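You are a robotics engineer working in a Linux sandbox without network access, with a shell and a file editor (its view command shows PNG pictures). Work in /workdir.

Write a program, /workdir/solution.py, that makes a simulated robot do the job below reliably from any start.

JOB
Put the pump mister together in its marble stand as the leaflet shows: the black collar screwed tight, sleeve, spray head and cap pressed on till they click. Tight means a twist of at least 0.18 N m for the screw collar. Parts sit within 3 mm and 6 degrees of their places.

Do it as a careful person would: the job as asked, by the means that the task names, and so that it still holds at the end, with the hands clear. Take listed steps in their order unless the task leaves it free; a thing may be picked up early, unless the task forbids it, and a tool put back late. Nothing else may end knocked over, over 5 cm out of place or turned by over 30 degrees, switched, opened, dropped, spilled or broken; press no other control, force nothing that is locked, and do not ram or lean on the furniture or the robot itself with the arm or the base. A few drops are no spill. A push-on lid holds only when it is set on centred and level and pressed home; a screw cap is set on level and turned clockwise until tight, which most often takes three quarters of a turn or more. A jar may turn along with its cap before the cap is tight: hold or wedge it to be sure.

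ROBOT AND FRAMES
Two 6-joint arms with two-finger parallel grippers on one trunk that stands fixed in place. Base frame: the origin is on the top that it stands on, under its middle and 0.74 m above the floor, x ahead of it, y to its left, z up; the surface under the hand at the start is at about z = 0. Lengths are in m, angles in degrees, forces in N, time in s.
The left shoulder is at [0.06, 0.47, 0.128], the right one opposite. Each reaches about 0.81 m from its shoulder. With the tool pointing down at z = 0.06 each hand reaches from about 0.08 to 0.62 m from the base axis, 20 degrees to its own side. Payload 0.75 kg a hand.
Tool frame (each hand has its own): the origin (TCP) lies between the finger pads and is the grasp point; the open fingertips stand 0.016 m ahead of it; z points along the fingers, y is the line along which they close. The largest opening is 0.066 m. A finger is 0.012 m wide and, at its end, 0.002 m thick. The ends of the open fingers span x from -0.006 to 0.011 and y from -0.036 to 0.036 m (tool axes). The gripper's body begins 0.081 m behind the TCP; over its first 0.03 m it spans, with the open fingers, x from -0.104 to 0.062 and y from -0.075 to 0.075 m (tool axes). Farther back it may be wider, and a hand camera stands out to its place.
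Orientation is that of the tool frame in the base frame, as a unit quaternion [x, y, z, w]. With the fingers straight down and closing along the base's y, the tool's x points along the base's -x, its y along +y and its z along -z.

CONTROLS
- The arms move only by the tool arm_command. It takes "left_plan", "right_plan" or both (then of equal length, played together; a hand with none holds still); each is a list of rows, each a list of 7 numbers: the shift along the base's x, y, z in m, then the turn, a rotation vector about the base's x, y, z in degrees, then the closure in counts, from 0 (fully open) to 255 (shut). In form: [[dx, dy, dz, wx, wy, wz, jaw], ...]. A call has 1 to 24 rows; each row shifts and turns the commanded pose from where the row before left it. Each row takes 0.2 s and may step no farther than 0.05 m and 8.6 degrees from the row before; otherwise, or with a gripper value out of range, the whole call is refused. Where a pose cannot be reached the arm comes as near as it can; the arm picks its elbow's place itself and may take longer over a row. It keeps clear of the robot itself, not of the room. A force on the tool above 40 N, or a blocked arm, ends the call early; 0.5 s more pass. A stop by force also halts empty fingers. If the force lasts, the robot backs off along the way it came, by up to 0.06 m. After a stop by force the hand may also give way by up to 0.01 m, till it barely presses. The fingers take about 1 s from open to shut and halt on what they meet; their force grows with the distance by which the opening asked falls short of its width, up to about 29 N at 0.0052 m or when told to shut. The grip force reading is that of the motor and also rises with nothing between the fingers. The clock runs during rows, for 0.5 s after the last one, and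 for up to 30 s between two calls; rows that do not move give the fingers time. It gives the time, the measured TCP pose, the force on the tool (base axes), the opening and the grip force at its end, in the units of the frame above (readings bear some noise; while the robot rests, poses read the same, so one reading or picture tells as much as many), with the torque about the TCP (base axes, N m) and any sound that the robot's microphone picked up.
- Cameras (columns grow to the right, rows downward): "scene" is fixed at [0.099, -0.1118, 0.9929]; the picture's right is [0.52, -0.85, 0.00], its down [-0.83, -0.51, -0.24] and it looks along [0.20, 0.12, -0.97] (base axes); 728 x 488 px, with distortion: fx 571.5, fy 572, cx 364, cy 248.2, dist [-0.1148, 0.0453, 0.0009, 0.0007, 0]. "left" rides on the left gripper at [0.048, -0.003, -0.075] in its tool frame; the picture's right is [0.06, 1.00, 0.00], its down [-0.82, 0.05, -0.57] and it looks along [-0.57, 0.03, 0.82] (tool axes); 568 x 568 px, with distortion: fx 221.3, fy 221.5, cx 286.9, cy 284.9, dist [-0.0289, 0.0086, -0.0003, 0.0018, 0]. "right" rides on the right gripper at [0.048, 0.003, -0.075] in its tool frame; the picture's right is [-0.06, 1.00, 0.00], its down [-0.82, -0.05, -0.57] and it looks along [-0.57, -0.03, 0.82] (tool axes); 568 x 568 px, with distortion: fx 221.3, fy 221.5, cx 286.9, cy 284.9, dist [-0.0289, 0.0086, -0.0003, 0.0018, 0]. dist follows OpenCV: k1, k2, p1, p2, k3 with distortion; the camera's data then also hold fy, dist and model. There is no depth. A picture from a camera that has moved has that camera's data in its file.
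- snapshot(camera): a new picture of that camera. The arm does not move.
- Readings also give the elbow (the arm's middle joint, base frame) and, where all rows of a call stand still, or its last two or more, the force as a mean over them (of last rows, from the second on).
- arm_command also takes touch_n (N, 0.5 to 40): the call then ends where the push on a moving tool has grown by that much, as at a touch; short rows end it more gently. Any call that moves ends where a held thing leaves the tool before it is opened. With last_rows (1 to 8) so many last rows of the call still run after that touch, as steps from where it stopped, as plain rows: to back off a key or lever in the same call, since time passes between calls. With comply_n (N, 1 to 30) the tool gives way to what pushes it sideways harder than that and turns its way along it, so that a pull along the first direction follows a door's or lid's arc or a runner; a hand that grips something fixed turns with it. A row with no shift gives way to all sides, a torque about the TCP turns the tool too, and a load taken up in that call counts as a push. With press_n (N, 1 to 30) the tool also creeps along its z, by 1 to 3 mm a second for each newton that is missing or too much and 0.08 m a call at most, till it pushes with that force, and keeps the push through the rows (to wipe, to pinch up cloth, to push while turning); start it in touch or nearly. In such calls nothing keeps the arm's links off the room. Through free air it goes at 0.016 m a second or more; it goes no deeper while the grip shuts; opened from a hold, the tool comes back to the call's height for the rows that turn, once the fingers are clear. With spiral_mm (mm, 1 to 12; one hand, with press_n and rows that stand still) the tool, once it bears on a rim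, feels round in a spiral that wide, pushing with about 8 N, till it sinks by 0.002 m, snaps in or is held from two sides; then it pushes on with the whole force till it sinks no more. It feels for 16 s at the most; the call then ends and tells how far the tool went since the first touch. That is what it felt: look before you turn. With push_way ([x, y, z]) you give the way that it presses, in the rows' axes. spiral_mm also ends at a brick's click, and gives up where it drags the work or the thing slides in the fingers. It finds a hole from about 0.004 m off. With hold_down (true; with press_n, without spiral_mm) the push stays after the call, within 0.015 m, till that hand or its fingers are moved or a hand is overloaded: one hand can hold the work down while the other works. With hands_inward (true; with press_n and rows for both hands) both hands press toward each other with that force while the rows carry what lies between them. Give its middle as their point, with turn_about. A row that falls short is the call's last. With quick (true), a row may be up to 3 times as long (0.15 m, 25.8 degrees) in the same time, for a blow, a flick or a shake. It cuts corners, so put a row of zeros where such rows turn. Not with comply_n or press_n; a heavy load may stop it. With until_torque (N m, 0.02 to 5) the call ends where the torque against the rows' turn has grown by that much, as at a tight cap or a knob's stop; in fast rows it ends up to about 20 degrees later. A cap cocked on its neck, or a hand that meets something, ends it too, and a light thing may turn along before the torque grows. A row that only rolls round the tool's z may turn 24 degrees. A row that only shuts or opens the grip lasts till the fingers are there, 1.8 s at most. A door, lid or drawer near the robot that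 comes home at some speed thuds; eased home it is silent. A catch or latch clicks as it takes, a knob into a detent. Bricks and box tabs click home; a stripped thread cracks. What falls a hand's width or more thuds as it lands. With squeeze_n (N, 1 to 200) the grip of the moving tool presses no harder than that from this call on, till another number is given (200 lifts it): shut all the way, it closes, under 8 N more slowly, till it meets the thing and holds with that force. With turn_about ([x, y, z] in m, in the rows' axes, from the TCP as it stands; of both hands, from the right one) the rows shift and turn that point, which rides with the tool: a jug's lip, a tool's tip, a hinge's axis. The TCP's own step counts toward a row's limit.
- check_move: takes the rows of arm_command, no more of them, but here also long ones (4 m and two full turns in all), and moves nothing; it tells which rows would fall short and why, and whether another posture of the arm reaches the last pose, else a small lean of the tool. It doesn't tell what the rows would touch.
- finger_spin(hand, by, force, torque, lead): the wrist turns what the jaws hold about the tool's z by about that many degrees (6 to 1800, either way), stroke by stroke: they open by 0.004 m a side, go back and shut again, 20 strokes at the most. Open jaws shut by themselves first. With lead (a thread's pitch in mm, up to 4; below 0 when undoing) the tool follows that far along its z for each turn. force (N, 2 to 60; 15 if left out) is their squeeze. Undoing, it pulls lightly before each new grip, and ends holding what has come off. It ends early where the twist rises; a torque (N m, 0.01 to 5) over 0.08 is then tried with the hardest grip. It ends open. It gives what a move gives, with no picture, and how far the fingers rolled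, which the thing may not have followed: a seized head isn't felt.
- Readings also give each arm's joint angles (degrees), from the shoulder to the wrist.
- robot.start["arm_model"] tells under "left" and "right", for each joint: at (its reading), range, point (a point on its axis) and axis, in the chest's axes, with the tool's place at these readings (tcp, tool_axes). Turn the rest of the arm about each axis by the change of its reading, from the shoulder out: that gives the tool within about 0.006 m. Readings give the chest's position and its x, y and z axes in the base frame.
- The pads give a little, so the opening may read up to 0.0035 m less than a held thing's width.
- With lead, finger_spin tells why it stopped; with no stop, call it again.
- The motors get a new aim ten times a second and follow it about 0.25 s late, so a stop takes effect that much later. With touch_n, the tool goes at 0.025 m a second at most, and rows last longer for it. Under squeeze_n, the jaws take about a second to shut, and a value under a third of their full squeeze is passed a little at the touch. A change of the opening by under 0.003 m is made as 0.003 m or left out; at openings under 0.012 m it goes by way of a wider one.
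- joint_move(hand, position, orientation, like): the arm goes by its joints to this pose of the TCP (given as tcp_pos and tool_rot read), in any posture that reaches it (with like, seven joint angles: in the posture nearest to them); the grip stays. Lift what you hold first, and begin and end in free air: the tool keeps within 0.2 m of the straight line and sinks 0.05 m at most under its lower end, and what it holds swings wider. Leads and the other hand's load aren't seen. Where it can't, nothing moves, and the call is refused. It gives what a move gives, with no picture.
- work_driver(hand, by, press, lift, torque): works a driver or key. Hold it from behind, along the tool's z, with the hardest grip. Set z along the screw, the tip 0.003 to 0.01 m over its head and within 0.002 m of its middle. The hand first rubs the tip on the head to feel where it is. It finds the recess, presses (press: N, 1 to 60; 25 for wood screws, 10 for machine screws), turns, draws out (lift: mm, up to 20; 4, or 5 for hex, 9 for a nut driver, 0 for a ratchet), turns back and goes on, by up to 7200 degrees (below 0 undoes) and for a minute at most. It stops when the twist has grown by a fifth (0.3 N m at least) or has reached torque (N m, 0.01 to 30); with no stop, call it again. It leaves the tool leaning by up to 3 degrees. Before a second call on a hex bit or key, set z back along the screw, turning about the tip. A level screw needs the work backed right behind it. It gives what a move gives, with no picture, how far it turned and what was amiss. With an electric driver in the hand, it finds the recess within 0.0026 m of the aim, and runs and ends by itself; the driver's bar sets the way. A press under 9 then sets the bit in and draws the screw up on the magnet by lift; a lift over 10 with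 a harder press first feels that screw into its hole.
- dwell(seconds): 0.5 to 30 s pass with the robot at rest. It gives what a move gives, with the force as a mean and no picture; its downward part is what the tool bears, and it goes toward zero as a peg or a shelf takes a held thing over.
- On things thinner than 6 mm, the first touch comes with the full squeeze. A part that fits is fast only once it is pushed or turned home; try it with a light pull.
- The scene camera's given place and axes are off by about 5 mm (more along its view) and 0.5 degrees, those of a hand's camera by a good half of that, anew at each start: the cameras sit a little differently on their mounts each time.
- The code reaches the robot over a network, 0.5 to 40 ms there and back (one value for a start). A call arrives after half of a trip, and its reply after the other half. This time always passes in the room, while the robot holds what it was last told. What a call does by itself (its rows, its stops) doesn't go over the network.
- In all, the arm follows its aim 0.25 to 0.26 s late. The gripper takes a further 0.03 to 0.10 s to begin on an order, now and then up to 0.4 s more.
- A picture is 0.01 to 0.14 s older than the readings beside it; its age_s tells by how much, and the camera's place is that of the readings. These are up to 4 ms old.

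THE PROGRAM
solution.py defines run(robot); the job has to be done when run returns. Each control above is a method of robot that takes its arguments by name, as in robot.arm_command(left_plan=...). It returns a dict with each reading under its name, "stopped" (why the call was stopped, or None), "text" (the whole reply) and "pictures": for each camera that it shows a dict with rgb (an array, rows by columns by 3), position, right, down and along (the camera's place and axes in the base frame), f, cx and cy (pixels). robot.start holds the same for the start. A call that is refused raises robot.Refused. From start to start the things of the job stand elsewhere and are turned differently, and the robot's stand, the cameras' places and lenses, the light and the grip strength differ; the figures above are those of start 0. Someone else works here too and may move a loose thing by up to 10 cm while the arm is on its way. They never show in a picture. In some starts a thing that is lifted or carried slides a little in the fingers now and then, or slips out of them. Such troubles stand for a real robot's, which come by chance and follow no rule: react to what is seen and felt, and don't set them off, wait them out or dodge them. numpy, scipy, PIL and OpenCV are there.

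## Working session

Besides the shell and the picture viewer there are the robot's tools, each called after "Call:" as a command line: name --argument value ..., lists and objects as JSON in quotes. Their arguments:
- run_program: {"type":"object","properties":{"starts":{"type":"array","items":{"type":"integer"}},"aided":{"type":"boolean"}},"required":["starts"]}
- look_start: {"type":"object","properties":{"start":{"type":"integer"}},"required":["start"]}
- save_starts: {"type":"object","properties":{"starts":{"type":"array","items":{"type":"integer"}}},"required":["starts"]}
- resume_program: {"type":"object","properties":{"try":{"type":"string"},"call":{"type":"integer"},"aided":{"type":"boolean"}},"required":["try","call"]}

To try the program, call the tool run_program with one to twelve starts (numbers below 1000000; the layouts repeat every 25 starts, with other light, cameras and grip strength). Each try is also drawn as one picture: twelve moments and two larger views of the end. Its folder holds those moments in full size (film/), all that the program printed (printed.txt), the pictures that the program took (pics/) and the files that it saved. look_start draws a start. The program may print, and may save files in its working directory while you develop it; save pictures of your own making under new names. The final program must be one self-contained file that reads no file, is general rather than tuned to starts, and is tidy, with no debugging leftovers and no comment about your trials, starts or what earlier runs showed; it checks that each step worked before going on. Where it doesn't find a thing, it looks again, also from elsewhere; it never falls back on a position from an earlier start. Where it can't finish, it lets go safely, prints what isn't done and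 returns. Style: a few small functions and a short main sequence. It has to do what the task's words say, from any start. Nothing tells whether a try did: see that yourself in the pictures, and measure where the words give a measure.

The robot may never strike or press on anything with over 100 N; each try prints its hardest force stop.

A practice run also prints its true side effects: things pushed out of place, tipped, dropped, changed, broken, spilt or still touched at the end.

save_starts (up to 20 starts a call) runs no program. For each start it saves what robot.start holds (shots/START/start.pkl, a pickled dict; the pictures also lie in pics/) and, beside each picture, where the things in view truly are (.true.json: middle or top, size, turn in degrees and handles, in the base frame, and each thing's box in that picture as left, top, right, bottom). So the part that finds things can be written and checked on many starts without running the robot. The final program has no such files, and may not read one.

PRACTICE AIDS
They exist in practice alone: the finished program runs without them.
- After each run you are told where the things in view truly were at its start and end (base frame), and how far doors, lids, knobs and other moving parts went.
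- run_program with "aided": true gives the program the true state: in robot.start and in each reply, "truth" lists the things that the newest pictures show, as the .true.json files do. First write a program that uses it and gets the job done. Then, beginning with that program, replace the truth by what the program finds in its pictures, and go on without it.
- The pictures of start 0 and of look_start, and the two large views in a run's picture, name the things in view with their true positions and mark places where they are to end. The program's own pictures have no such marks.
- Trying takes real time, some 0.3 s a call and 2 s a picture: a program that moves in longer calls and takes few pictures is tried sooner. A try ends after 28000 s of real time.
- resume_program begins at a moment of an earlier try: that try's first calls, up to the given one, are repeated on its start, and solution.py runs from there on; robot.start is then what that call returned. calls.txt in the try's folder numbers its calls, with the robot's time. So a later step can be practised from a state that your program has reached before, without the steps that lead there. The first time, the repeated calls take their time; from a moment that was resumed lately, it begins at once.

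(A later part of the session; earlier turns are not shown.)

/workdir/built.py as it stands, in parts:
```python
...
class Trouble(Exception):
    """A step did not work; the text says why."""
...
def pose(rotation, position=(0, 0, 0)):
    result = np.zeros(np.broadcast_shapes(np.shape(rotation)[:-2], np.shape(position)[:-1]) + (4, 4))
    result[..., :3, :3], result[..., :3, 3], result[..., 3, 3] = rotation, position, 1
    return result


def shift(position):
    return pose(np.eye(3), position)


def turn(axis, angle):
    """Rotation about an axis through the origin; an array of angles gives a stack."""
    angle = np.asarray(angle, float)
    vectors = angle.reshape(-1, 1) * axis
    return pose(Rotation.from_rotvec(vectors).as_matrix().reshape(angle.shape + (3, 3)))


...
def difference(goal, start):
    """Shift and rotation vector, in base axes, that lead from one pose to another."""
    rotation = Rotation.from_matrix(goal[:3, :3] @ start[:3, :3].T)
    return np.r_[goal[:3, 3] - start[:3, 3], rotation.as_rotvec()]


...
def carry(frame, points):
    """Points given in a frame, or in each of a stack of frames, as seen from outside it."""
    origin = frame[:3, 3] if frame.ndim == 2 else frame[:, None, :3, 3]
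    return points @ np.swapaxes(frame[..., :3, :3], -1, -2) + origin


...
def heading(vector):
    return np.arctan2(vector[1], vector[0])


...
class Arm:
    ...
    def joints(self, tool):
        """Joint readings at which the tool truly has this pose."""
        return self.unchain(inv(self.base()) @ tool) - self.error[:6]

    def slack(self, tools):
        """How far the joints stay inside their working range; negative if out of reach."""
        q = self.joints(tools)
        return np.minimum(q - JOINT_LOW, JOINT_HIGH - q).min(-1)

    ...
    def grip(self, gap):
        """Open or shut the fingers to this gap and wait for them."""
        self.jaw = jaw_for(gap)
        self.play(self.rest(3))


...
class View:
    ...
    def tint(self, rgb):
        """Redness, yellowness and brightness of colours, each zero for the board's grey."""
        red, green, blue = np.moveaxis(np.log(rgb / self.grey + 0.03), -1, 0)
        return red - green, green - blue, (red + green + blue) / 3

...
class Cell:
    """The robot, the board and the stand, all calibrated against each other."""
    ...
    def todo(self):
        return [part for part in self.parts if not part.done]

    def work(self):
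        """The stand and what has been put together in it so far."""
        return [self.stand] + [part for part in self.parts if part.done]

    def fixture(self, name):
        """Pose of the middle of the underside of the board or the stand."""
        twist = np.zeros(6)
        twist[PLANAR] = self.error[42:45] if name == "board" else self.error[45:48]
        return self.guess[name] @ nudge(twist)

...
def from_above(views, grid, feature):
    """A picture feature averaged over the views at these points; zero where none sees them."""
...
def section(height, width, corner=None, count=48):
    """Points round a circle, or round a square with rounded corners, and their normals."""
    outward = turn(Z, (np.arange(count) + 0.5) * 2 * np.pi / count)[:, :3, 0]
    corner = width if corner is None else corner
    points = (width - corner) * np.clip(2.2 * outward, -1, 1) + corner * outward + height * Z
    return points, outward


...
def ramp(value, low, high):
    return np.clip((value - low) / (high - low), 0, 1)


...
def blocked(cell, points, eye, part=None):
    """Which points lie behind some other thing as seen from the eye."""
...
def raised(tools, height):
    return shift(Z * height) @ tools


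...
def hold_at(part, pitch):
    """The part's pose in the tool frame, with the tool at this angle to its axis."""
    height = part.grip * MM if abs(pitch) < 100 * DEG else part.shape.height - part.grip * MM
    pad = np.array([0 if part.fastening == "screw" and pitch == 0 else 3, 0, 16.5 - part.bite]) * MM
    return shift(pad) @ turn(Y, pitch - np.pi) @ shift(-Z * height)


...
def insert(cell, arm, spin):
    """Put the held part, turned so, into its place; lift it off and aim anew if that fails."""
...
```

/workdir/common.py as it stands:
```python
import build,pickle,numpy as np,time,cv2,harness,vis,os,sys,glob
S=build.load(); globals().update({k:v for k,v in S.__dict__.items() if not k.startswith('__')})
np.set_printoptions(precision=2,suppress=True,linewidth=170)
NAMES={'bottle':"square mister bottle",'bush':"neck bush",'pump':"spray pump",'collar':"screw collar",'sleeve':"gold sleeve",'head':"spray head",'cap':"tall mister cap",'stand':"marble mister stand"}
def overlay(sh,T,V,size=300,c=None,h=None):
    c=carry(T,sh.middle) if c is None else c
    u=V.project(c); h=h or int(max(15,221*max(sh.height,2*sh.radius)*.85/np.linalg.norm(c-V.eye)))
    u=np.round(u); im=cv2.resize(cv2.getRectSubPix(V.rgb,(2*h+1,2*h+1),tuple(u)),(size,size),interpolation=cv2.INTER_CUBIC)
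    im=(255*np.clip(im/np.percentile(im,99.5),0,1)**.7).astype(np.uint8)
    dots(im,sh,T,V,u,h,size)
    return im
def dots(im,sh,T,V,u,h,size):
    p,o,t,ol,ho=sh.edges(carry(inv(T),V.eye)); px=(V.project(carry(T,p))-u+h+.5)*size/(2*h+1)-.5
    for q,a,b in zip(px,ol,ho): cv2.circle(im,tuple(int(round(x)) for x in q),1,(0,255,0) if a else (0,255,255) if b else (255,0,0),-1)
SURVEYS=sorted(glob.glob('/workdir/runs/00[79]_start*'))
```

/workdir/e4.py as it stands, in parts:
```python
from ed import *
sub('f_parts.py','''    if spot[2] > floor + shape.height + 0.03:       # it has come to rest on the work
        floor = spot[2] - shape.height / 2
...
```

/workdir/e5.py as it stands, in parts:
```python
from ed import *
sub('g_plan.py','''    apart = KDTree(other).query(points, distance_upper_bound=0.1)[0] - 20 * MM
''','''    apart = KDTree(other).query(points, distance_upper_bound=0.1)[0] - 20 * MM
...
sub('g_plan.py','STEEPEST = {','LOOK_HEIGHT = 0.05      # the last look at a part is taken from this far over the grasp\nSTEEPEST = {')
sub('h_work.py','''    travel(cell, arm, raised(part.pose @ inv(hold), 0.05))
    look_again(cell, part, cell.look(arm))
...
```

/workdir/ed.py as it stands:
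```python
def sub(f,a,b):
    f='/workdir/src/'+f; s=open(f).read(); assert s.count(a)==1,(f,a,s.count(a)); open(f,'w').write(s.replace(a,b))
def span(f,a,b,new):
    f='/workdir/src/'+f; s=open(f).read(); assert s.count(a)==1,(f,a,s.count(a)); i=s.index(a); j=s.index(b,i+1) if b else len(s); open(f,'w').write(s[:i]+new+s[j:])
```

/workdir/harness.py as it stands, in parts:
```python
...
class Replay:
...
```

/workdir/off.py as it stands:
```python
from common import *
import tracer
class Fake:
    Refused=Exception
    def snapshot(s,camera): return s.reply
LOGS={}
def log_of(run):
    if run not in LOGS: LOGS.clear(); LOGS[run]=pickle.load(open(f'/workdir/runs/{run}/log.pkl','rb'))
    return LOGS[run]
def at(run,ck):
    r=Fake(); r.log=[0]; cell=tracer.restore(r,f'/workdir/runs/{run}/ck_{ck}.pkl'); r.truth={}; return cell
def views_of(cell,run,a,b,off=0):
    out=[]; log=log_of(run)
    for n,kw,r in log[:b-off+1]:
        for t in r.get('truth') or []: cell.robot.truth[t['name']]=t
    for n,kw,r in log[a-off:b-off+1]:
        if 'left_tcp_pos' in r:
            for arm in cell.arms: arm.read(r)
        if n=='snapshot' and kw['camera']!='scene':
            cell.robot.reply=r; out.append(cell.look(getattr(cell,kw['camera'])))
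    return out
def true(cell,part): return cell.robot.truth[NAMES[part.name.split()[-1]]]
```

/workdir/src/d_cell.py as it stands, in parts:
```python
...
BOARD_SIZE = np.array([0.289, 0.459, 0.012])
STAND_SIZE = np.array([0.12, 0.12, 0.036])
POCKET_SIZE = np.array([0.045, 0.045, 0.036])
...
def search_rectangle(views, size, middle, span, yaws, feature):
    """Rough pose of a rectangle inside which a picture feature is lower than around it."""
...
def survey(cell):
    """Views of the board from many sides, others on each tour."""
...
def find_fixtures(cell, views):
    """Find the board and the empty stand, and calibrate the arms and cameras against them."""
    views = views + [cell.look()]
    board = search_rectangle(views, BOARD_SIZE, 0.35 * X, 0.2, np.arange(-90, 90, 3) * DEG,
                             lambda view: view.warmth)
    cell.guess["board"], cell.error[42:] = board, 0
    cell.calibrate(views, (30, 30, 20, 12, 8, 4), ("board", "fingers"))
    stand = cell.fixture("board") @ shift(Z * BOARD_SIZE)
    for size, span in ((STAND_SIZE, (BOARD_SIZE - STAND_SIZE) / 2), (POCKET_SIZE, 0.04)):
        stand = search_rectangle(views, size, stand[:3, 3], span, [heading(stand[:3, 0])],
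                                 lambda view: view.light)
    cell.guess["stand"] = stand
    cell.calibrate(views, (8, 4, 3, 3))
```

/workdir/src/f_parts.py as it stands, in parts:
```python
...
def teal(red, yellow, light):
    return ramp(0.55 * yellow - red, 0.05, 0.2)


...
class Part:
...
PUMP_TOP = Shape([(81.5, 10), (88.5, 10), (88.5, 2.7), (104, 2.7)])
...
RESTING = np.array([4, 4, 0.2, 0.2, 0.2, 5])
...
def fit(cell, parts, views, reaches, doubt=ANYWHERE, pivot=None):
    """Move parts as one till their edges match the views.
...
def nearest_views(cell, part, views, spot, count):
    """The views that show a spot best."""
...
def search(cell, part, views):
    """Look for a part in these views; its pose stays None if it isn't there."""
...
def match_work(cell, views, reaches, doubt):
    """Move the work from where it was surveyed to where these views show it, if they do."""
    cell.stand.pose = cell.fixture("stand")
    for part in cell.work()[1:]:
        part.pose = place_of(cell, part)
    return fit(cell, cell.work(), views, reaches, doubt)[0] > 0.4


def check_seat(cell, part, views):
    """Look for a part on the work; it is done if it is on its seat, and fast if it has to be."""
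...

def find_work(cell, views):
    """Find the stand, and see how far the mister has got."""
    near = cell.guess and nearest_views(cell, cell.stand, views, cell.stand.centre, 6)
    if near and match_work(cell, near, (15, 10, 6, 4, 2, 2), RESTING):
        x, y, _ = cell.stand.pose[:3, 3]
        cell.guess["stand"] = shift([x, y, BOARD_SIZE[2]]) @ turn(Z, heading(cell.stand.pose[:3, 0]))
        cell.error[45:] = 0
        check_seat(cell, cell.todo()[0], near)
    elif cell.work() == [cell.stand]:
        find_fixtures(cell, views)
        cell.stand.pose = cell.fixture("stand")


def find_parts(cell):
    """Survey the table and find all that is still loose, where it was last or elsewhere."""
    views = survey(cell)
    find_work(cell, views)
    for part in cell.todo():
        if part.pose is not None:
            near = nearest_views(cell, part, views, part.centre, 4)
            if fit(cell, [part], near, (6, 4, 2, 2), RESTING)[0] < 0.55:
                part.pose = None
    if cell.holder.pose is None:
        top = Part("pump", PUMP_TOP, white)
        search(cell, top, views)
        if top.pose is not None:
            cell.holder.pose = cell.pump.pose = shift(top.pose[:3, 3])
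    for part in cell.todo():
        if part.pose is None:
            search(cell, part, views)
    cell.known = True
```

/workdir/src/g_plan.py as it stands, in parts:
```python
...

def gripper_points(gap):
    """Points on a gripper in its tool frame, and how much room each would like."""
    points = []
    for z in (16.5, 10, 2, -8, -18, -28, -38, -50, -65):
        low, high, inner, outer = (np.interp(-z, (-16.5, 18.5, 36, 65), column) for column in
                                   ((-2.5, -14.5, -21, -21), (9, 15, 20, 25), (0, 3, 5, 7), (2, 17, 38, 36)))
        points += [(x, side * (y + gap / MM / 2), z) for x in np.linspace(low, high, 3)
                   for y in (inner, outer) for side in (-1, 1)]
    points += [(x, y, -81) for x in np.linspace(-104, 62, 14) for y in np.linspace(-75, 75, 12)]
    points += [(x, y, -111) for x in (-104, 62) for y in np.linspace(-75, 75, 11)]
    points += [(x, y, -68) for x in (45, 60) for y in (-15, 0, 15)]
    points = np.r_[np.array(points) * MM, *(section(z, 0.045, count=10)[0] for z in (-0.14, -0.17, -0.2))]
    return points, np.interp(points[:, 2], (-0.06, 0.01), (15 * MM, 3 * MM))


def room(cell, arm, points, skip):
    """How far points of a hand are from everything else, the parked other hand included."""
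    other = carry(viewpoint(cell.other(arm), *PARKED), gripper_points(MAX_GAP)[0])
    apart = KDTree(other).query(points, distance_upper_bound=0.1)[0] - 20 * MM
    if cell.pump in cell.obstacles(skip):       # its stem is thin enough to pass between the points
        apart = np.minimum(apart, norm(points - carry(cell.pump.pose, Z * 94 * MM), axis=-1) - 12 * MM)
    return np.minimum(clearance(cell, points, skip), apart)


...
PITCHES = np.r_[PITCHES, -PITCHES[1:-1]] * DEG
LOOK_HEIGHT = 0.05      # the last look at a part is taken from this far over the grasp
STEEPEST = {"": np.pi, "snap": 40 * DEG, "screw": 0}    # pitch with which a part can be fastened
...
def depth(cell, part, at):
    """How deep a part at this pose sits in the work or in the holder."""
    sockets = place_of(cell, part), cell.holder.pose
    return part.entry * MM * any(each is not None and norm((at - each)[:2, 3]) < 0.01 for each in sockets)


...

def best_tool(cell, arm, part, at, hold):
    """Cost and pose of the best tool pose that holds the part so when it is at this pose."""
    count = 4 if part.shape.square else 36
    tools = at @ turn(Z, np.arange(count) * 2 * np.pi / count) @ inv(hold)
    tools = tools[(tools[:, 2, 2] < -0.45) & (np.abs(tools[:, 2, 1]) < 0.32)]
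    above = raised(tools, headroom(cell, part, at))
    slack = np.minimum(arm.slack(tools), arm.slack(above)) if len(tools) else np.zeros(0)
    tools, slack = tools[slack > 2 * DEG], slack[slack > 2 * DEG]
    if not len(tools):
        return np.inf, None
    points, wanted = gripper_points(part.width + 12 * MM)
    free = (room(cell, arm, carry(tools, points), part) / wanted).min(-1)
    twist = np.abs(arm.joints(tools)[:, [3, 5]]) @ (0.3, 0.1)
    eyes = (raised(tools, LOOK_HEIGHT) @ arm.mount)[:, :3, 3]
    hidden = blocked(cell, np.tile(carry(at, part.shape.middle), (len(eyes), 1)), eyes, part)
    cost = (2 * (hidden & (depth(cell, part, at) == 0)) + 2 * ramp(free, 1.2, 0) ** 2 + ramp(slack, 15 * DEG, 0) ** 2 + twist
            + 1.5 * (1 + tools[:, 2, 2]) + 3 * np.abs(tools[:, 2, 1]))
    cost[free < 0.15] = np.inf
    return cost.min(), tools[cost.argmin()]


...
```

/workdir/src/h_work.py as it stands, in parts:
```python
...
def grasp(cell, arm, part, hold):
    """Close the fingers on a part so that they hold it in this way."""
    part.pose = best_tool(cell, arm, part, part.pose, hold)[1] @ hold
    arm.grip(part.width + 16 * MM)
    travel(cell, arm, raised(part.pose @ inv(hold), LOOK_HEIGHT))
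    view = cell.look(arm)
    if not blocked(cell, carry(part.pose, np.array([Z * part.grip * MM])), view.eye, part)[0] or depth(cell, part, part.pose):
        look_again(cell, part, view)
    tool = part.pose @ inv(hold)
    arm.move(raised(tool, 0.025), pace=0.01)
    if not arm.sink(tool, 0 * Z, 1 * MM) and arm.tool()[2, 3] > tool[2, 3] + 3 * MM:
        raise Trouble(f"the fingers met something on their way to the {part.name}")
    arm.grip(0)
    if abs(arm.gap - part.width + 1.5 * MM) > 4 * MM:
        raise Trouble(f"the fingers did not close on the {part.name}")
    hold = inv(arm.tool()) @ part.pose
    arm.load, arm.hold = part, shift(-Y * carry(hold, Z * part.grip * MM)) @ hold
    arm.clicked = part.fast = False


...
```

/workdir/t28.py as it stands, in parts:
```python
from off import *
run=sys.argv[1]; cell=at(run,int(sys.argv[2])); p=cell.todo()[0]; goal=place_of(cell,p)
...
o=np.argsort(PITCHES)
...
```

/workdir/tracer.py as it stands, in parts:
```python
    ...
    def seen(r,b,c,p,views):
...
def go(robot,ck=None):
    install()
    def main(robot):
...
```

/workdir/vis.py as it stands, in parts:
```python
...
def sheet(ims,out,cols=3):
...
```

```bash
cd /workdir && python3 - <<'E'
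from ed import *
span('g_plan.py','def gripper_points(gap):','def room(cell',
'''def gripper_points(gap):
    """Points on a gripper in its tool frame, and how much room each would like."""
    points = []
    for z in (16.5, 10, 2, -8, -18, -28, -38, -48, -60):
        low, high, inner, outer = (np.interp(-z, (-16.5, 18.5, 36, 48, 60), column) for column in (
            (-2.5, -14.5, -21, -26, -20), (9, 15, 20, 25, 22), (0, 3, 5, 6, 7), (2, 17, 36, 36, 36)))
        points += [(x, side * (y + gap / MM / 2), z) for x in np.linspace(low, high, 3)
                   for y in (inner, outer) for side in (-1, 1)]
    boxes = (np.mgrid[-25:25:4j, -75:75:11j, -100:-72:2j],      # the fingers' rail
             np.mgrid[37:62:3j, -14:14:3j, -95:-70:2j],         # the camera
             np.mgrid[-110:-38:6j, -30:30:5j, -135:-93:2j])     # the bracket opposite
    wrist = (section(z, 45, count=10)[0] for z in (-140, -170, -200))
    points = np.r_[points, *(box.reshape(3, -1).T for box in boxes), *wrist] * MM
    return points, np.interp(points[:, 2], (-0.06, 0.01), (15 * MM, 3 * MM))


''')
E
python3 -c "import tracer"; python3 t28.py 031_start19 72; cat t29.py
```

```text
0.28119826316833496


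from off import *
run=sys.argv[1]; cell=at(run,int(sys.argv[2])); p=cell.todo()[0]
print(log_of(run)[0][2]['arm_model']['left']['range'],cell.left.links,cell.left.crank/DEG)
pts,w=gripper_points(p.width+.012)
for arm in cell.arms[:1]:
  for pitch in (-20,-10,10,20,30,45):
    hold=hold_at(p,pitch*DEG); tools=p.pose@turn(Z,np.arange(36)*10*DEG)@inv(hold)
    sl=np.minimum(arm.slack(tools),arm.slack(raised(tools,.05)))/DEG; rm=room(cell,arm,carry(tools,pts),p); fr=(rm/w)
    for t,s,f,r in sorted(zip(tools,sl,fr,rm),key=lambda x:heading(x[0][:3,2])):
        h=round(heading(t[:3,2])/DEG)
        if (h<-75 or h>160) and s>-25: print(pitch,h,'slack',round(s),round(f.min(),2),'room %.0f'%(r[f.argmin()]/MM),pts[f.argmin()]/MM,(carry(t,pts[f.argmin()])/MM).round(),np.round(arm.joints(t)/DEG))Traceback (most recent call last):
  File "/workdir/t28.py", line 6, in <module>
    arm,hold,tg=plan_transfer(cell,p,goal); c,tool=best_tool(cell,arm,p,p.pose,hold); print(arm.side,round(np.arctan2(-hold[0,2],-hold[2,2])/DEG),tg is goal,'z',tool[:3,2],'x',tool[:3,0])
                ~~~~~~~~~~~~~^^^^^^^^^^^^^
  File "/workdir/built.py", line 1196, in plan_transfer
    raise Trouble(f"neither hand can take up the {part.name} where it is")
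sol.Trouble: neither hand can take up the neck bush where it is
```

```bash
cd /workdir && cat > t29.py <<'E'
from off import *
run=sys.argv[1]; cell=at(run,int(sys.argv[2])); p=cell.todo()[0]
print(p.pose[:3,3]/MM, cell.holder.pose[:3,3]/MM, heading(cell.fixture('board')[:3,0])/DEG)
pts,w=gripper_points(p.width+.012)
res=[]
for arm in cell.arms:
  for pitch in (-45,-37,-30,-20,-10,0,10,20,30,37,45,53,60):
    hold=hold_at(p,pitch*DEG); tools=p.pose@turn(Z,np.arange(72)*5*DEG)@inv(hold)
    sl=np.minimum(arm.slack(tools),arm.slack(raised(tools,.05)))/DEG; rm=room(cell,arm,carry(tools,pts),p); fr=(rm/w)
    for t,s,f,r in zip(tools,sl,fr,rm):
        if s>-3: res.append((f.min(),arm.side,pitch,'zhead',round(heading(t[:3,2])/DEG),'xhead',round(heading(t[:3,0])/DEG),'slack',round(s),'room %.0f'%(r[f.argmin()]/MM),pts[f.argmin()]/MM,(carry(t,pts[f.argmin()])/MM).round(),np.round(arm.joints(t)/DEG)))
res.sort(key=lambda r:-r[0])
for r in res[:25]: print('%.2f'%r[0],*r[1:])
E
python3 t29.py 031_start19 72
```

```text
[466.45  58.74  12.  ] [426.62  62.72  17.66] 0.24983116220958418
0.43 left 30 zhead -133 xhead 47 slack 4 room 3 [-10.9 -29.8  -8. ] [444.  78.  50.] [-38.  58.  37. -23.  89. 100.]
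0.07 left 30 zhead -128 xhead 52 slack 11 room 0 [-10.9 -29.8  -8. ] [442.  76.  50.] [-37.  55.  44. -24.  84.  97.]
0.06 left 0 zhead -178 xhead 2 slack 5 room 1 [-25.   0. -72.] [438.  58. 110.] [-48.  55.  39.   6.  86. 133.]
0.06 left 0 zhead 162 xhead -18 slack 5 room 1 [-25.  15. -72.] [435.  53. 110.] [-48.  54.  40.   6.  86. 153.]
0.06 left 0 zhead 167 xhead -13 slack 5 room 1 [-25.   0. -72.] [439.  65. 110.] [-48.  54.  39.   6.  86. 148.]
0.06 left -10 zhead -138 xhead -138 slack -1 room 0 [13.2 29.8 -8. ] [442.  77.  47.] [-44.  57.  35.  -3.  89. -83.]
0.04 left 37 zhead -123 xhead 57 slack 13 room 1 [ 25.  75. -72.] [567.  75.  80.] [-35.  53.  50. -31.  80.  98.]
0.03 left 0 zhead -173 xhead 7 slack 4 room 0 [-21.83 -22.47 -38.  ] [439.  78.  76.] [-48.  55.  39.   6.  87. 128.]
0.02 left 0 zhead 177 xhead -3 slack 5 room 0 [-25.   0. -72.] [438.  60. 110.] [-48.  55.  39.   6.  86. 138.]
0.01 left 0 zhead 172 xhead -8 slack 5 room 0 [-25.   0. -72.] [439.  63. 110.] [-48.  55.  39.   6.  86. 143.]
-0.01 left 37 zhead -128 xhead 52 slack 10 room -0 [ 25.  75. -72.] [568.  67.  80.] [-35.  56.  44. -30.  85. 100.]
-0.01 right 45 zhead 102 xhead -78 slack 6 room -0 [-7.47 25.51  2.  ] [442.  53.  40.] [ 41.  60.  40.  43.  64. -72.]
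-0.03 left 37 zhead -133 xhead 47 slack 3 room -0 [ 25.  75. -72.] [568.  58.  80.] [-35.  60.  35. -30.  91. 102.]
-0.05 right 53 zhead 97 xhead -83 slack 11 room -0 [-7.47 25.51  2.  ] [441.  53.  40.] [ 40.  55.  54.  56.  54. -83.]
-0.07 right -45 zhead 97 xhead 97 slack 10 room -0 [ 11.49 -25.51   2.  ] [441.  54.  39.] [ 42.  56.  49.  44.  57. 108.]
-0.08 left 0 zhead 157 xhead -23 slack 6 room -1 [-25.  15. -72.] [435.  56. 110.] [-48.  54.  40.   6.  86. 158.]
-0.10 right -45 zhead 102 xhead 102 slack 7 room -2 [-110.   30.  -93.] [528. -87.  20.] [ 41.  59.  42.  44.  63. 106.]
-0.11 left 30 zhead -13 xhead 167 slack 30 room -2 [  8.33 -15.   -72.  ] [417.  55.  96.] [-54.  36.  79.  34.  44. -55.]
-0.11 left 30 zhead 2 xhead -178 slack 26 room -2 [  8.33   0.   -72.  ] [419.  57.  96.] [-56.  40.  72.  37.  54. -71.]
-0.12 left 37 zhead -118 xhead 62 slack 16 room -1 [-10.9 -29.8  -8. ] [441.  74.  50.] [-35.  50.  56. -32.  74.  96.]
-0.12 right 60 zhead 92 xhead -88 slack 14 room -1 [-7.47 25.51  2.  ] [441.  54.  40.] [ 40.  52.  65.  72.  47. -95.]
-0.13 left 20 zhead 7 xhead -173 slack 22 room -2 [  8.33  15.   -72.  ] [431.  70. 103.] [-54.  44.  61.  25.  65. -65.]
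-0.14 left 20 zhead -18 xhead 162 slack 26 room -2 [ 25.  -23.3 -48. ] [420.  50.  75.] [-51.  40.  70.  19.  54. -37.]
-0.15 left -37 zhead 2 xhead 2 slack 27 room -2 [ 25.   0. -72.] [433.  58. 106.] [-59.  39.  78.  49.  50.  97.]
-0.15 left -37 zhead -13 xhead -13 slack 23 room -2 [ 25.   0. -72.] [434.  66. 106.] [-56.  34.  87.  48.  37. 110.]
```

```bash
cd /workdir && python3 - <<'E'
from ed import *
sub('g_plan.py','''    count = 4 if part.shape.square else 36''','''    count = 4 if part.shape.square else 72''')
sub('g_plan.py','''gripper_points(part.width + 12 * MM)''','''gripper_points(part.width + OPENING)''')
sub('g_plan.py','''LOOK_HEIGHT = 0.05 ''','''OPENING = 0.014         # how much wider than a part the fingers open
LOOK_HEIGHT = 0.05 ''')
sub('h_work.py','''arm.grip(part.width + 16 * MM)''','''arm.grip(part.width + OPENING)''')
span('g_plan.py','''    eyes = (raised(tools, LOOK_HEIGHT)''','''    return cost.min(), tools''','''    eyes = (raised(tools, LOOK_HEIGHT) @ arm.mount)[:, :3, 3]
    cost = (2 * hidden(cell, part, at, eyes) + 2 * ramp(free, 1.2, 0) ** 2 + 6 * ramp(free, 0.3, -0.2)
            + ramp(slack, 15 * DEG, 0) ** 2 + twist + 1.5 * (1 + tools[:, 2, 2]) + 3 * np.abs(tools[:, 2, 1]))
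    cost[free < -0.2] = np.inf
''')
sub('g_plan.py','''def best_tool(cell''','''def hidden(cell, part, at, eyes):
    """From which eyes a loose part at this pose cannot be seen."""
    spots = np.tile(carry(at, part.shape.middle), (len(eyes), 1))
    return blocked(cell, spots, eyes, part) & (depth(cell, part, at) == 0)


def best_tool(cell''')
sub('h_work.py','''    if not blocked(cell, carry(part.pose, np.array([Z * part.grip * MM])), view.eye, part)[0] or depth(cell, part, part.pose):
''','''    if not hidden(cell, part, part.pose, view.eye[None]):
''')
sub('g_plan.py','np.mgrid[-25:25:4j, -75:75:11j, -100:-72:2j],     ','np.mgrid[-25:25:5j, -75:75:13j, -100:-72:2j],     ')
sub('g_plan.py','Z * 94 * MM), axis=-1) - 12 * MM)','Z * 96 * MM), axis=-1) - 9 * MM)')
E
python3 -c "import tracer"; python3 t28.py 031_start19 72
```

```text
0.51983642578125
-37:7.9+0.6 -30:8.1+0.5 0:2.0+inf 30:1.9+0.2 37:5.8+0.3
-45:8.8+0.8 53:9.2+1.0
left 30 True z [-0.34 -0.37 -0.87] x [ 0.59  0.63 -0.5 ]
2.614337921703778 [-10.9 -29.8  -8. ] [443.64  77.98  50.14]
```

```bash
cd /workdir && cat off.py harness.py common.py build.py; cat runs/031_start8/dev.txt | cut -c1-220 | head -60
```

```text
from common import *
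import tracer
class Fake:
    Refused=Exception
    def snapshot(s,camera): return s.reply
LOGS={}
def log_of(run):
    if run not in LOGS: LOGS.clear(); LOGS[run]=pickle.load(open(f'/workdir/runs/{run}/log.pkl','rb'))
    return LOGS[run]
def at(run,ck):
    r=Fake(); r.log=[0]; cell=tracer.restore(r,f'/workdir/runs/{run}/ck_{ck}.pkl'); r.truth={}; return cell
def views_of(cell,run,a,b,off=0):
    out=[]; log=log_of(run)
    for n,kw,r in log[:b-off+1]:
        for t in r.get('truth') or []: cell.robot.truth[t['name']]=t
    for n,kw,r in log[a-off:b-off+1]:
        if 'left_tcp_pos' in r:
            for arm in cell.arms: arm.read(r)
        if n=='snapshot' and kw['camera']!='scene':
            cell.robot.reply=r; out.append(cell.look(getattr(cell,kw['camera'])))
    return out
def true(cell,part): return cell.robot.truth[NAMES[part.name.split()[-1]]]
import sys,pickle,time,traceback,io,contextlib
sys.path.insert(0,'/workdir')
import numpy as np
class Proxy:
    def __init__(s,robot):
        s._r=robot; s.start=robot.start; s.Refused=robot.Refused; s.log=[('start',{},robot.start)]; s.truth={}; s._t(robot.start)
    def _t(s,r):
        for t in r.get('truth') or []: s.truth[t['name']]=t
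    def __getattr__(s,name):
        if name.startswith('__'): raise AttributeError(name)
        f=getattr(s._r,name)
        def call(**kw):
            try: r=f(**kw)
            except s.Refused as e:
                s.log.append((name,kw,{'refused':str(e)})); raise
            s.log.append((name,kw,r)); s._t(r)
            return r
        return call
    def __reduce__(s): return (type(None),())
class Done(BaseException): pass
class Replay:
    class Refused(Exception): pass
    def __init__(s,run,stop=None):
        s.all=pickle.load(open(run+'/log.pkl','rb')); s.start=s.all[0][2]; s.i=0; s.stop=stop; s.truth={}; s.log=s.all[:1]
    def __getattr__(s,name):
        if name.startswith('__'): raise AttributeError(name)
        def call(**kw):
            s.i+=1
            if s.i>=len(s.all) or (s.stop and s.i>s.stop): raise Done('end of log')
            n,k,r=s.all[s.i]; s.log.append(s.all[s.i])
            if n!=name: raise Done(f'diverged at {s.i}: {n} vs {name}')
            if 'refused' in r: raise s.Refused(r['refused'])
            for t in r.get('truth') or []: s.truth[t['name']]=t
            return r
        return call
    def __reduce__(s): return (type(None),())
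def wrap(robot,fn):
    p=Proxy(robot); out=open('dev.txt','w',buffering=1); t=time.time()
    try:
        with contextlib.redirect_stdout(out):
            try: fn(p)
            except Exception: traceback.print_exc(file=out)
            print('calls',len(p.log),'real',round(time.time()-t))
    finally:
        pickle.dump(p.log,open('log.pkl','wb'))
import build,pickle,numpy as np,time,cv2,harness,vis,os,sys,glob
S=build.load(); globals().update({k:v for k,v in S.__dict__.items() if not k.startswith('__')})
np.set_printoptions(precision=2,suppress=True,linewidth=170)
NAMES={'bottle':"square mister bottle",'bush':"neck bush",'pump':"spray pump",'collar':"screw collar",'sleeve':"gold sleeve",'head':"spray head",'cap':"tall mister cap",'stand':"marble mister stand"}
def overlay(sh,T,V,size=300,c=None,h=None):
    c=carry(T,sh.middle) if c is None else c
    u=V.project(c); h=h or int(max(15,221*max(sh.height,2*sh.radius)*.85/np.linalg.norm(c-V.eye)))
    u=np.round(u); im=cv2.resize(cv2.getRectSubPix(V.rgb,(2*h+1,2*h+1),tuple(u)),(size,size),interpolation=cv2.INTER_CUBIC)
    im=(255*np.clip(im/np.percentile(im,99.5),0,1)**.7).astype(np.uint8)
    dots(im,sh,T,V,u,h,size)
    return im
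def dots(im,sh,T,V,u,h,size):
    p,o,t,ol,ho=sh.edges(carry(inv(T),V.eye)); px=(V.project(carry(T,p))-u+h+.5)*size/(2*h+1)-.5
    for q,a,b in zip(px,ol,ho): cv2.circle(im,tuple(int(round(x)) for x in q),1,(0,255,0) if a else (0,255,255) if b else (255,0,0),-1)
SURVEYS=sorted(glob.glob('/workdir/runs/00[79]_start*'))
import glob
def source():
    return ''.join(open(f).read() for f in sorted(glob.glob('/workdir/src/*.py')))
def load(name='sol'):
    import types,sys
    open('/workdir/built.py','w').write(source()) if open('/workdir/built.py').read()!=source() else None
    m=types.ModuleType(name); sys.modules[name]=m
    exec(compile(source(),'/workdir/built.py','exec'),m.__dict__)
    return m
36 found, tour 1 stand [342.53 -64.17] -0.8
     bottle [310. 242.  22.] 90 | T [303, 250, 22] foot 0 tilt 90
     neck bush [481. -77.  22.] 0 | T [480, -71, 20] foot 12 tilt 0
     pump [430.  60.  91.] 0 | T [425, 65, 70] foot 18 tilt 0
     collar [ 248. -248.   27.] 0 | T [248, -245, 27] foot 12 tilt 0
     sleeve [438. -28.  29.] 0 | T [434, -23, 30] foot 12 tilt 0
     spray head [309.  56.  20.] 0 | T [305, 59, 20] foot 12 tilt 0
     cap [ 379. -239.   40.] 0 | T [380, -235, 41] foot 12 tilt 0
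36 == advance bottle clock 29.2
    plan left pitch 53 goal
47 grasp share 0.52 moved [1.88 1.95 0.04] hold err [-0.32 -0.    1.13] gap 43.0 grip 32.9
56 TROUBLE the stand is no longer where it was | last fit 0.06 choose 0.80
Looking again, because the stand is no longer where it was.
74 set down [237.84  19.09  33.9 ]
125 found, tour 2 stand [ 356.84 -128.7 ] -7.5
     bottle [246.  24.  34.] 90 | T [238, 24, 34] foot 12 tilt 90
     neck bush [ 494. -158.   22.] 0 | T [493, -150, 20] foot 12 tilt 0
     pump None None | T [453, -9, 70] foot 18 tilt 0
     collar [ 241. -300.   27.] 0 | T [242, -296, 27] foot 12 tilt 0
     sleeve [ 455. -104.   29.] 0 | T [453, -97, 30] foot 12 tilt 0
     spray head [337.  -6.  20.] 0 | T [333, -1, 20] foot 12 tilt 0
     cap [ 373. -307.   40.] 0 | T [374, -302, 41] foot 12 tilt 0
125 == advance bottle clock 182.6
    plan left pitch 53 goal
136 grasp share 0.81 moved [0.56 0.28 0.06] hold err [-0.17 -0.   -0.43] gap 43.0 grip 33.2
143 measured 0.81 anchor 0.71 [0.81] [-1.32  0.27 -0.11] d [1.91 0.89 0.91] [-0.1  -0.2  -0.21] bottle off [ 3.58  0.8  32.28] lean [-0.52  0.13] F 1.6 gap 43.0 | T [358, -121, 100] foot 57 tilt 0
155 lowered bottle off [ 0.64 -0.39  0.57] lean [-0.18  0.51] F 8.2 gap 43.0 steps 12 free max 3.9
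159 seen bottle True 0.75 anchor 0.81 [0.64 0.56 0.29] | T [355, -123, 69] foot 25 tilt 0
159 == advance neck bush clock 248.0
    plan right pitch 0 goal
170 grasp share 0.84 moved [0.51 0.67 0.01] hold err [-0.15 -0.   -0.5 ] gap 21.0 grip 32.8
181 measured 0.77 anchor 0.63 [0.77] [0.68 1.1  0.28] d [-0.89 -0.58 -0.62] [-0.6   0.47 -0.01] neck bush off [-3.51 -1.8  17.12] lean [0.33 0.51] F 0.9 gap 21.0 | T [352, -123, 127] foot 119 tilt 0
184 lowered neck bush off [ 1.4   3.27 10.15] lean [-0.12 -0.61] F 11.4 gap 21.0 steps 3 free max 0
185 SPIRAL 3 neck bush off [ 2.59  6.4  10.33] lean [-0.77 -1.18] F 13.4 gap 21.0 None [[0.0007, 0.0028, 0.0002]]
193 measured 0.78 anchor 0.56 [0.78] [0.31 0.07 0.3 ] d [-0.11 -0.08 -0.15] [ 0.5  -0.37 -0.  ] neck bush off [ 0.49  1.36 17.14] lean [-0.41 -0.8 ] F 4.1 gap 21.0 | T [355, -121, 127] foot 118 tilt 2
199 lowered neck bush off [1.05 0.38 2.41] lean [-0.22 -0.36] F 9.1 gap 21.0 steps 6 free max 3.4
203 seen neck bush True 0.83 anchor 0.61 [ 0.04 -0.28  1.6 ] | T [355, -123, 111] foot 103 tilt 0
203 == advance pump clock 372.7
203 TROUBLE the pump is not to be seen | last fit 0.83 choose 0.83
Looking again, because the pump is not to be seen.
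254 seen pump False 0.25 anchor 0.61 [-0.34 -0.83 -2.8 ] | T [453, -9, 70] foot 18 tilt 0
254 found, tour 3 stand [ 356.82 -127.96] -7.7
     pump None None | T [453, -9, 70] foot 18 tilt 0
     collar [ 241. -299.   27.] 0 | T [242, -296, 27] foot 12 tilt 0
     sleeve [ 455. -103.   29.] 0 | T [453, -97, 30] foot 12 tilt 0
     spray head [337.  -6.  20.] 0 | T [333, -1, 20] foot 12 tilt 0
     cap [ 373. -307.   40.] 0 | T [374, -301, 41] foot 12 tilt 0
254 == advance pump clock 415.5
254 TROUBLE the pump is not to be seen | last fit 0.18 choose 0.19
Looking again, because the pump is not to be seen.
303 seen pump False 0.22 anchor 0.61 [-0.21 -0.09  1.75] | T [453, -9, 70] foot 18 tilt 0
303 found, tour 4 stand [ 356.83 -128.79] -7.5
     pump None None | T [453, -9, 70] foot 18 tilt 0
     collar [ 241. -300.   27.] 0 | T [242, -296, 27] foot 12 tilt 0
     sleeve [ 455. -104.   29.] 0 | T [453, -97, 30] foot 12 tilt 0
     spray head [337.  -6.  20.] 0 | T [333, -1, 20] foot 12 tilt 0
     cap [ 373. -307.   40.] 0 | T [374, -301, 41] foot 12 tilt 0
303 == advance pump clock 515.8
303 TROUBLE the pump is not to be seen | last fit 0.07 choose 0.10
Looking again, because the pump is not to be seen.
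```

```bash
cd /workdir && python3 - <<'E'
from ed import *
span('f_parts.py','def find_work(cell, views):','','''def find_work(cell, views):
    """Find the stand, where it was or else anew, and see how far the mister has got."""
    for anew in (not cell.guess, True):
        if anew:
            find_fixtures(cell, views)
        near = nearest_views(cell, cell.stand, views, cell.fixture("stand")[:3, 3] + Z * STAND_SIZE, 6)
        if match_work(cell, near, (15, 10, 6, 4, 2, 2), RESTING):
            x, y, _ = cell.stand.pose[:3, 3]
            cell.guess["stand"] = shift([x, y, BOARD_SIZE[2]]) @ turn(Z, heading(cell.stand.pose[:3, 0]))
            cell.error[45:] = 0
            return check_seat(cell, cell.todo()[0], near)
    raise Trouble("the stand is not to be seen")


def find_holder(cell, views):
    """Look for the pump standing in its holder, which shows where that is, too."""
    top, known = Part("pump", PUMP_TOP, white), cell.holder.pose
    cell.holder.pose = None
    search(cell, top, views)
    if top.pose is not None and top.pose[2, 3] < BOARD_SIZE[2] + 0.015:
        known = cell.pump.pose = pose(cell.fixture("board")[:3, :3], top.pose[:3, 3])
    cell.holder.pose = known


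def find_parts(cell):
    """Survey the table and find all that is still loose, where it was last or elsewhere."""
    views = survey(cell)
    find_work(cell, views)
    for part in cell.todo():
        if part.pose is not None:
            near = nearest_views(cell, part, views, part.centre, 4)
            if fit(cell, [part], near, (6, 4, 2, 2), RESTING)[0] < 0.55:
                part.pose = None
    if cell.pump.pose is None:
        find_holder(cell, views)
    for part in cell.todo():
        if part.pose is None:
            search(cell, part, views)
    cell.known = True
''')
span('d_cell.py','''    for size, span in ((STAND_SIZE''','''    cell.guess["stand"] = stand''','''    for size, span in ((STAND_SIZE, (BOARD_SIZE - STAND_SIZE) / 2), (POCKET_SIZE, 0.04)):
        stand = search_rectangle(views, size, stand[:3, 3], span, [heading(stand[:3, 0])],
                                 lambda view: view.light * (1 - teal(*view.tint(view.rgb))))
''')
sub('d_cell.py','Find the board and the empty stand,','Find the board and the stand,')
E
python3 -c "import tracer"; grep -l "tour 2" runs/03[01]_*/dev.txt runs/02[5-9]_*/dev.txt | while read f; do echo $f $(grep -A1 "found, tour [2-4]" $f | grep -v '^--' | awk '{printf "%s ", $1}'); done
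```

```text
runs/030_start10/dev.txt 336 spray 385 spray 434 spray
runs/030_start11/dev.txt 129 neck 445 spray
runs/030_start12/dev.txt 209 collar
runs/030_start2/dev.txt 129 neck
runs/030_start9/dev.txt 229 collar 384 collar 441 collar
runs/031_start15/dev.txt 267 sleeve
runs/031_start19/dev.txt 127 neck 182 neck 238 neck
runs/031_start5/dev.txt 256 sleeve
runs/031_start8/dev.txt 125 bottle 254 pump 303 pump
runs/028_start0/dev.txt 172 pump 222 pump 272 pump
runs/028_start1/dev.txt 129 neck 205 neck 293 neck
runs/028_start11/dev.txt 192 pump 242 pump 292 pump
runs/028_start3/dev.txt 216 pump 266 pump 316 pump
runs/029_start0/dev.txt 201 collar
runs/029_start1/dev.txt 225 collar 372 spray 486 cap
runs/029_start11/dev.txt 468 spray 584 spray 698 spray
runs/029_start14/dev.txt 198 collar
runs/029_start16/dev.txt 197 collar
```

```bash
cd /workdir && cat > t31.py <<'E'
from off import *
import re
run,end=sys.argv[1],int(sys.argv[2])
cks=sorted(int(re.search(r'ck_(\d+)',f).group(1)) for f in glob.glob(f'runs/{run}/ck_*.pkl')); ck=max(c for c in cks if c<end)
cell=at(run,ck); views=views_of(cell,run,ck+1,end)
log=log_of(run); scene=[r for n,kw,r in log if n=='snapshot' and kw['camera']=='scene']
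cell.robot.reply=scene[-1] if run=='031_start8' else scene[0]
before=cell.fixture('stand').copy()
if run!='031_start8':
    d=shift([.03,-.04,0])@shift(before[:3,3])@turn(Z,.12)@shift(-before[:3,3])
    for k in cell.guess: cell.guess[k]=d@cell.guess[k]
    cell.holder.pose=d@cell.holder.pose
S.survey=lambda c: views
t=time.time(); S.find_parts(cell)
print(run,len(views),[p.name for p in cell.work()],'before',before[:2,3]/MM,'after',cell.stand.pose[:2,3]/MM,round(heading(cell.stand.pose[:3,0])/DEG,1),'holder',cell.holder.pose[:3,3]/MM,[(p.name,p.pose is not None) for p in cell.todo()],round(time.time()-t))
E
for a in "031_start8 125" "031_start8 254" "031_start19 127" "031_start15 267" "030_start10 336" "029_start1 486" "030_start12 209"; do python3 t31.py $a 2>&1 | tail -3 & done; wait; nproc
```

```text
031_start8 22 ['stand', 'bottle', 'neck bush'] before [ 356.84 -128.7 ] after [ 356.82 -127.96] -7.7 holder [457.31 -15.44  19.06] [('pump', True), ('collar', True), ('sleeve', True), ('spray head', True), ('cap', True)] 23
029_start1 22 ['stand', 'bottle', 'neck bush', 'pump', 'collar', 'sleeve', 'spray head'] before [342.85 -56.58] after [339.89 -59.29] -3.6 holder [442.1   37.93  18.51] [('cap', True)] 33
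031_start19 22 ['stand', 'bottle'] before [341.98 -62.88] after [342.04 -61.69] -0.4 holder [425.71  63.68  19.58] [('neck bush', True), ('pump', True), ('collar', True), ('sleeve', True), ('spray head', True), ('cap', True)] 35
030_start12 22 ['stand', 'bottle', 'neck bush', 'pump'] before [344.74 -60.75] after [345.01 -60.47] -0.2 holder [444.11  33.37  18.93] [('collar', True), ('sleeve', True), ('spray head', True), ('cap', True)] 38
031_start15 22 ['stand', 'bottle', 'neck bush', 'pump', 'collar'] before [340.6  -58.02] after [340.54 -57.88] -0.2 holder [439.43  36.68  18.33] [('sleeve', True), ('spray head', True), ('cap', True)] 39
030_start10 22 ['stand', 'bottle', 'neck bush', 'pump', 'collar', 'sleeve'] before [344.41 -62.42] after [344.77 -62.93] -0.7 holder [444.56  31.6   17.91] [('spray head', True), ('cap', True)] 46
031_start8 22 ['stand'] before [342.53 -64.17] after [ 356.66 -128.85] -7.6 holder [457.36 -16.17  18.66] [('bottle', True), ('neck bush', True), ('pump', True), ('collar', True), ('sleeve', True), ('spray head', True), ('cap', True)] 51
2
```

```bash
cd /workdir && cat > t32.py <<'E'
from common import *
import tracer
for run in sys.argv[1:]:
    r=harness.Replay(run); cell=Cell(r); shares=[]
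    f=S.fit
    def g(c,parts,*a):
        o=f(c,parts,*a)
        if parts[0] is c.stand: shares.append(o[0])
        return o
    S.fit=g; t=time.time()
    S.find_parts(cell); S.fit=f
    print(run[-12:],np.array(shares),cell.stand.pose[:2,3]/MM,round(heading(cell.stand.pose[:3,0])/DEG,1),[p.name for p in cell.parts if p.pose is None or p.done],(cell.holder.pose[:3,3]/MM).round(1),round(time.time()-t),flush=True)
E
ls -d runs/031_* | xargs -n 6 -P 2 python3 t32.py
```

```text
/031_start10 [0.71] [344.09 -62.42] -0.2 [] [430.1  62.2  18. ] 21
/031_start20 [0.7] [344.06 -60.6 ] 0.1 [] [428.6  64.5  18.6] 22
/031_start21 [0.76] [338.01 -57.25] 0.2 [] [423.3  67.8  18.3] 19Traceback (most recent call last):
  File "/workdir/t32.py", line 11, in <module>
    S.find_parts(cell); S.fit=f
    ~~~~~~~~~~~~^^^^^^
  File "/workdir/built.py", line 1005, in find_parts
    find_work(cell, views)
    ~~~~~~~~~^^^^^^^^^^^^^
  File "/workdir/built.py", line 982, in find_work
    find_fixtures(cell, views)
    ~~~~~~~~~~~~~^^^^^^^^^^^^^
  File "/workdir/built.py", line 613, in find_fixtures
    views = views + [cell.look()]
                     ~~~~~~~~~^^
  File "/workdir/built.py", line 458, in look
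    view = View(self.robot.snapshot(camera=name)["pictures"][name], arm, self.arms)
                ~~~~~~~~~~~~~~~~~~~^^^^^^^^^^^^^
  File "/workdir/harness.py", line 31, in call
    if n!=name: raise Done(f'diverged at {s.i}: {n} vs {name}')
                ^^^^^^^^^^^^^^^^^^^^^^^^^^^^^^^^^^^^^^^^^^^^^^^
harness.Done: diverged at 37: arm_command vs snapshot
Traceback (most recent call last):
  File "/workdir/t32.py", line 11, in <module>
    S.find_parts(cell); S.fit=f
    ~~~~~~~~~~~~^^^^^^
  File "/workdir/built.py", line 1005, in find_parts
    find_work(cell, views)
    ~~~~~~~~~^^^^^^^^^^^^^
  File "/workdir/built.py", line 982, in find_work
    find_fixtures(cell, views)
    ~~~~~~~~~~~~~^^^^^^^^^^^^^
  File "/workdir/built.py", line 613, in find_fixtures
    views = views + [cell.look()]
                     ~~~~~~~~~^^
  File "/workdir/built.py", line 458, in look
    view = View(self.robot.snapshot(camera=name)["pictures"][name], arm, self.arms)
                ~~~~~~~~~~~~~~~~~~~^^^^^^^^^^^^^
  File "/workdir/harness.py", line 31, in call
    if n!=name: raise Done(f'diverged at {s.i}: {n} vs {name}')
                ^^^^^^^^^^^^^^^^^^^^^^^^^^^^^^^^^^^^^^^^^^^^^^^
harness.Done: diverged at 37: arm_command vs snapshot
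```

```bash
cd /workdir && cat > solution.py <<'E'
import sys; sys.path.insert(0,'/workdir')
import tracer
def run(robot): tracer.go(robot)
E
cp solution.py stub.py
```

```text
(no output)
```

```bash
cd /workdir && cat > t32.py <<'E'
from common import *
import tracer
for run in sys.argv[1:]:
    r=harness.Replay(run); cell=Cell(r)
    views=survey(cell); find_fixtures(cell,views); st=cell.fixture('stand')
    near=nearest_views(cell, cell.stand, views, st[:3, 3] + Z * STAND_SIZE, 6); out=[]
    for reaches in ((15,10,6,4,2,2),(8,6,4,3,2),(4,3,2)):
        cell.stand.pose=st; sh=fit(cell,[cell.stand],near,reaches,RESTING)[0]; d=difference(cell.stand.pose,st); out.append(f'{sh:.2f} {d[:2]/MM} {d[5]/DEG:.1f}')
    print(run[-12:],out,flush=True)
E
ls -d runs/031_* | xargs -n 6 -P 2 python3 t32.py
```

```text
/031_start20 ['0.70 [-0.11 -0.25] -0.1', '0.70 [-0.11 -0.25] -0.1', '0.70 [-0.12 -0.25] -0.1']
/031_start10 ['0.71 [-0.38 -0.06] -0.0', '0.71 [-0.38 -0.05] -0.0', '0.71 [-0.38 -0.05] -0.0']
/031_start13 ['0.14 [-0.09 -7.81] 0.3', '0.14 [-0.11 -7.83] 0.2', '0.14 [-0.28  0.19] 1.3']
/031_start21 ['0.76 [-0.43  0.  ] 0.0', '0.76 [-0.43  0.  ] -0.0', '0.76 [-0.43  0.01] -0.0']
/031_start22 ['0.14 [ 3.94 -5.91] 2.6', '0.15 [-2.74  0.48] -0.3', '0.15 [-2.74  0.53] -0.3']
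/031_start15 ['0.70 [-0.38  0.03] -0.1', '0.70 [-0.37  0.04] -0.1', '0.70 [-0.37  0.04] -0.1']
/031_start17 ['0.75 [-0.35  0.15] -0.1', '0.75 [-0.35  0.15] -0.1', '0.75 [-0.35  0.15] -0.1']
/031_start24 ['0.64 [-0.03  0.2 ] 0.0', '0.64 [-0.03  0.21] 0.0', '0.64 [-0.01  0.2 ] 0.1']
/031_start18 ['0.72 [ 0.02 -0.2 ] 0.1', '0.71 [ 0.02 -0.2 ] 0.1', '0.71 [ 0.02 -0.2 ] 0.1']
s/031_start5 ['0.71 [-0.48  0.05] -0.1', '0.71 [-0.48  0.05] -0.1', '0.71 [-0.48  0.05] -0.1']
/031_start19 ['0.69 [-0.12  0.05] -0.1', '0.69 [-0.11  0.04] -0.1', '0.69 [-0.11  0.04] -0.1']
s/031_start8 ['0.72 [-0.45  0.  ] -0.1', '0.72 [-0.45  0.  ] -0.1', '0.71 [-0.45  0.  ] -0.1']
```

```bash
cd /workdir && cat > t33.py <<'E'
from common import *
import tracer
ims=[]
for run in sys.argv[1:]:
    r=harness.Replay(run); cell=Cell(r)
    views=survey(cell); f=S.search_rectangle
    def g(views,size,middle,span,yaws,feature):
        o=f(views,size,middle,span,yaws,feature); print(size,o[:3,3]/MM)
        if size is STAND_SIZE:
            steps=np.arange(-125,126)*2*MM; off=steps[:,None,None]*X+steps[:,None]*Y
            for ft in (feature,lambda v:v.light):
                im=from_above(views,middle+Z*size+off,ft); ims.append(cv2.resize(np.repeat(((im+.5)*255).astype(np.uint8)[...,None],3,2),(400,400)))
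        return o
    S.search_rectangle=g
    find_fixtures(cell,views); print(cell.fixture('stand')[:3,3]/MM); S.search_rectangle=f
vis.sheet(ims,'tmp.png',4)
E
python3 t33.py runs/031_start13 runs/031_start22; head -1 runs/031_start13/dev.txt runs/031_start22/dev.txt
```

```text
[0.29 0.46 0.01] [342. -68.   0.]
[0.12 0.12 0.04] [268.18 -35.45  12.  ]
[0.04 0.04 0.04] [232.18 -31.45  12.  ]
[222.63 -36.78  12.  ]
[0.29 0.46 0.01] [338. -64.   0.]
[0.12 0.12 0.04] [266.56 -33.16  12.  ]
[0.04 0.04 0.04] [238.56 -33.16  12.  ]
[242.87 -33.59  12.  ]
==> runs/031_start13/dev.txt <==
36 found, tour 1 stand [342.11 -59.27] 0.3

==> runs/031_start22/dev.txt <==
36 found, tour 1 stand [340.04 -61.46] 0.3
```

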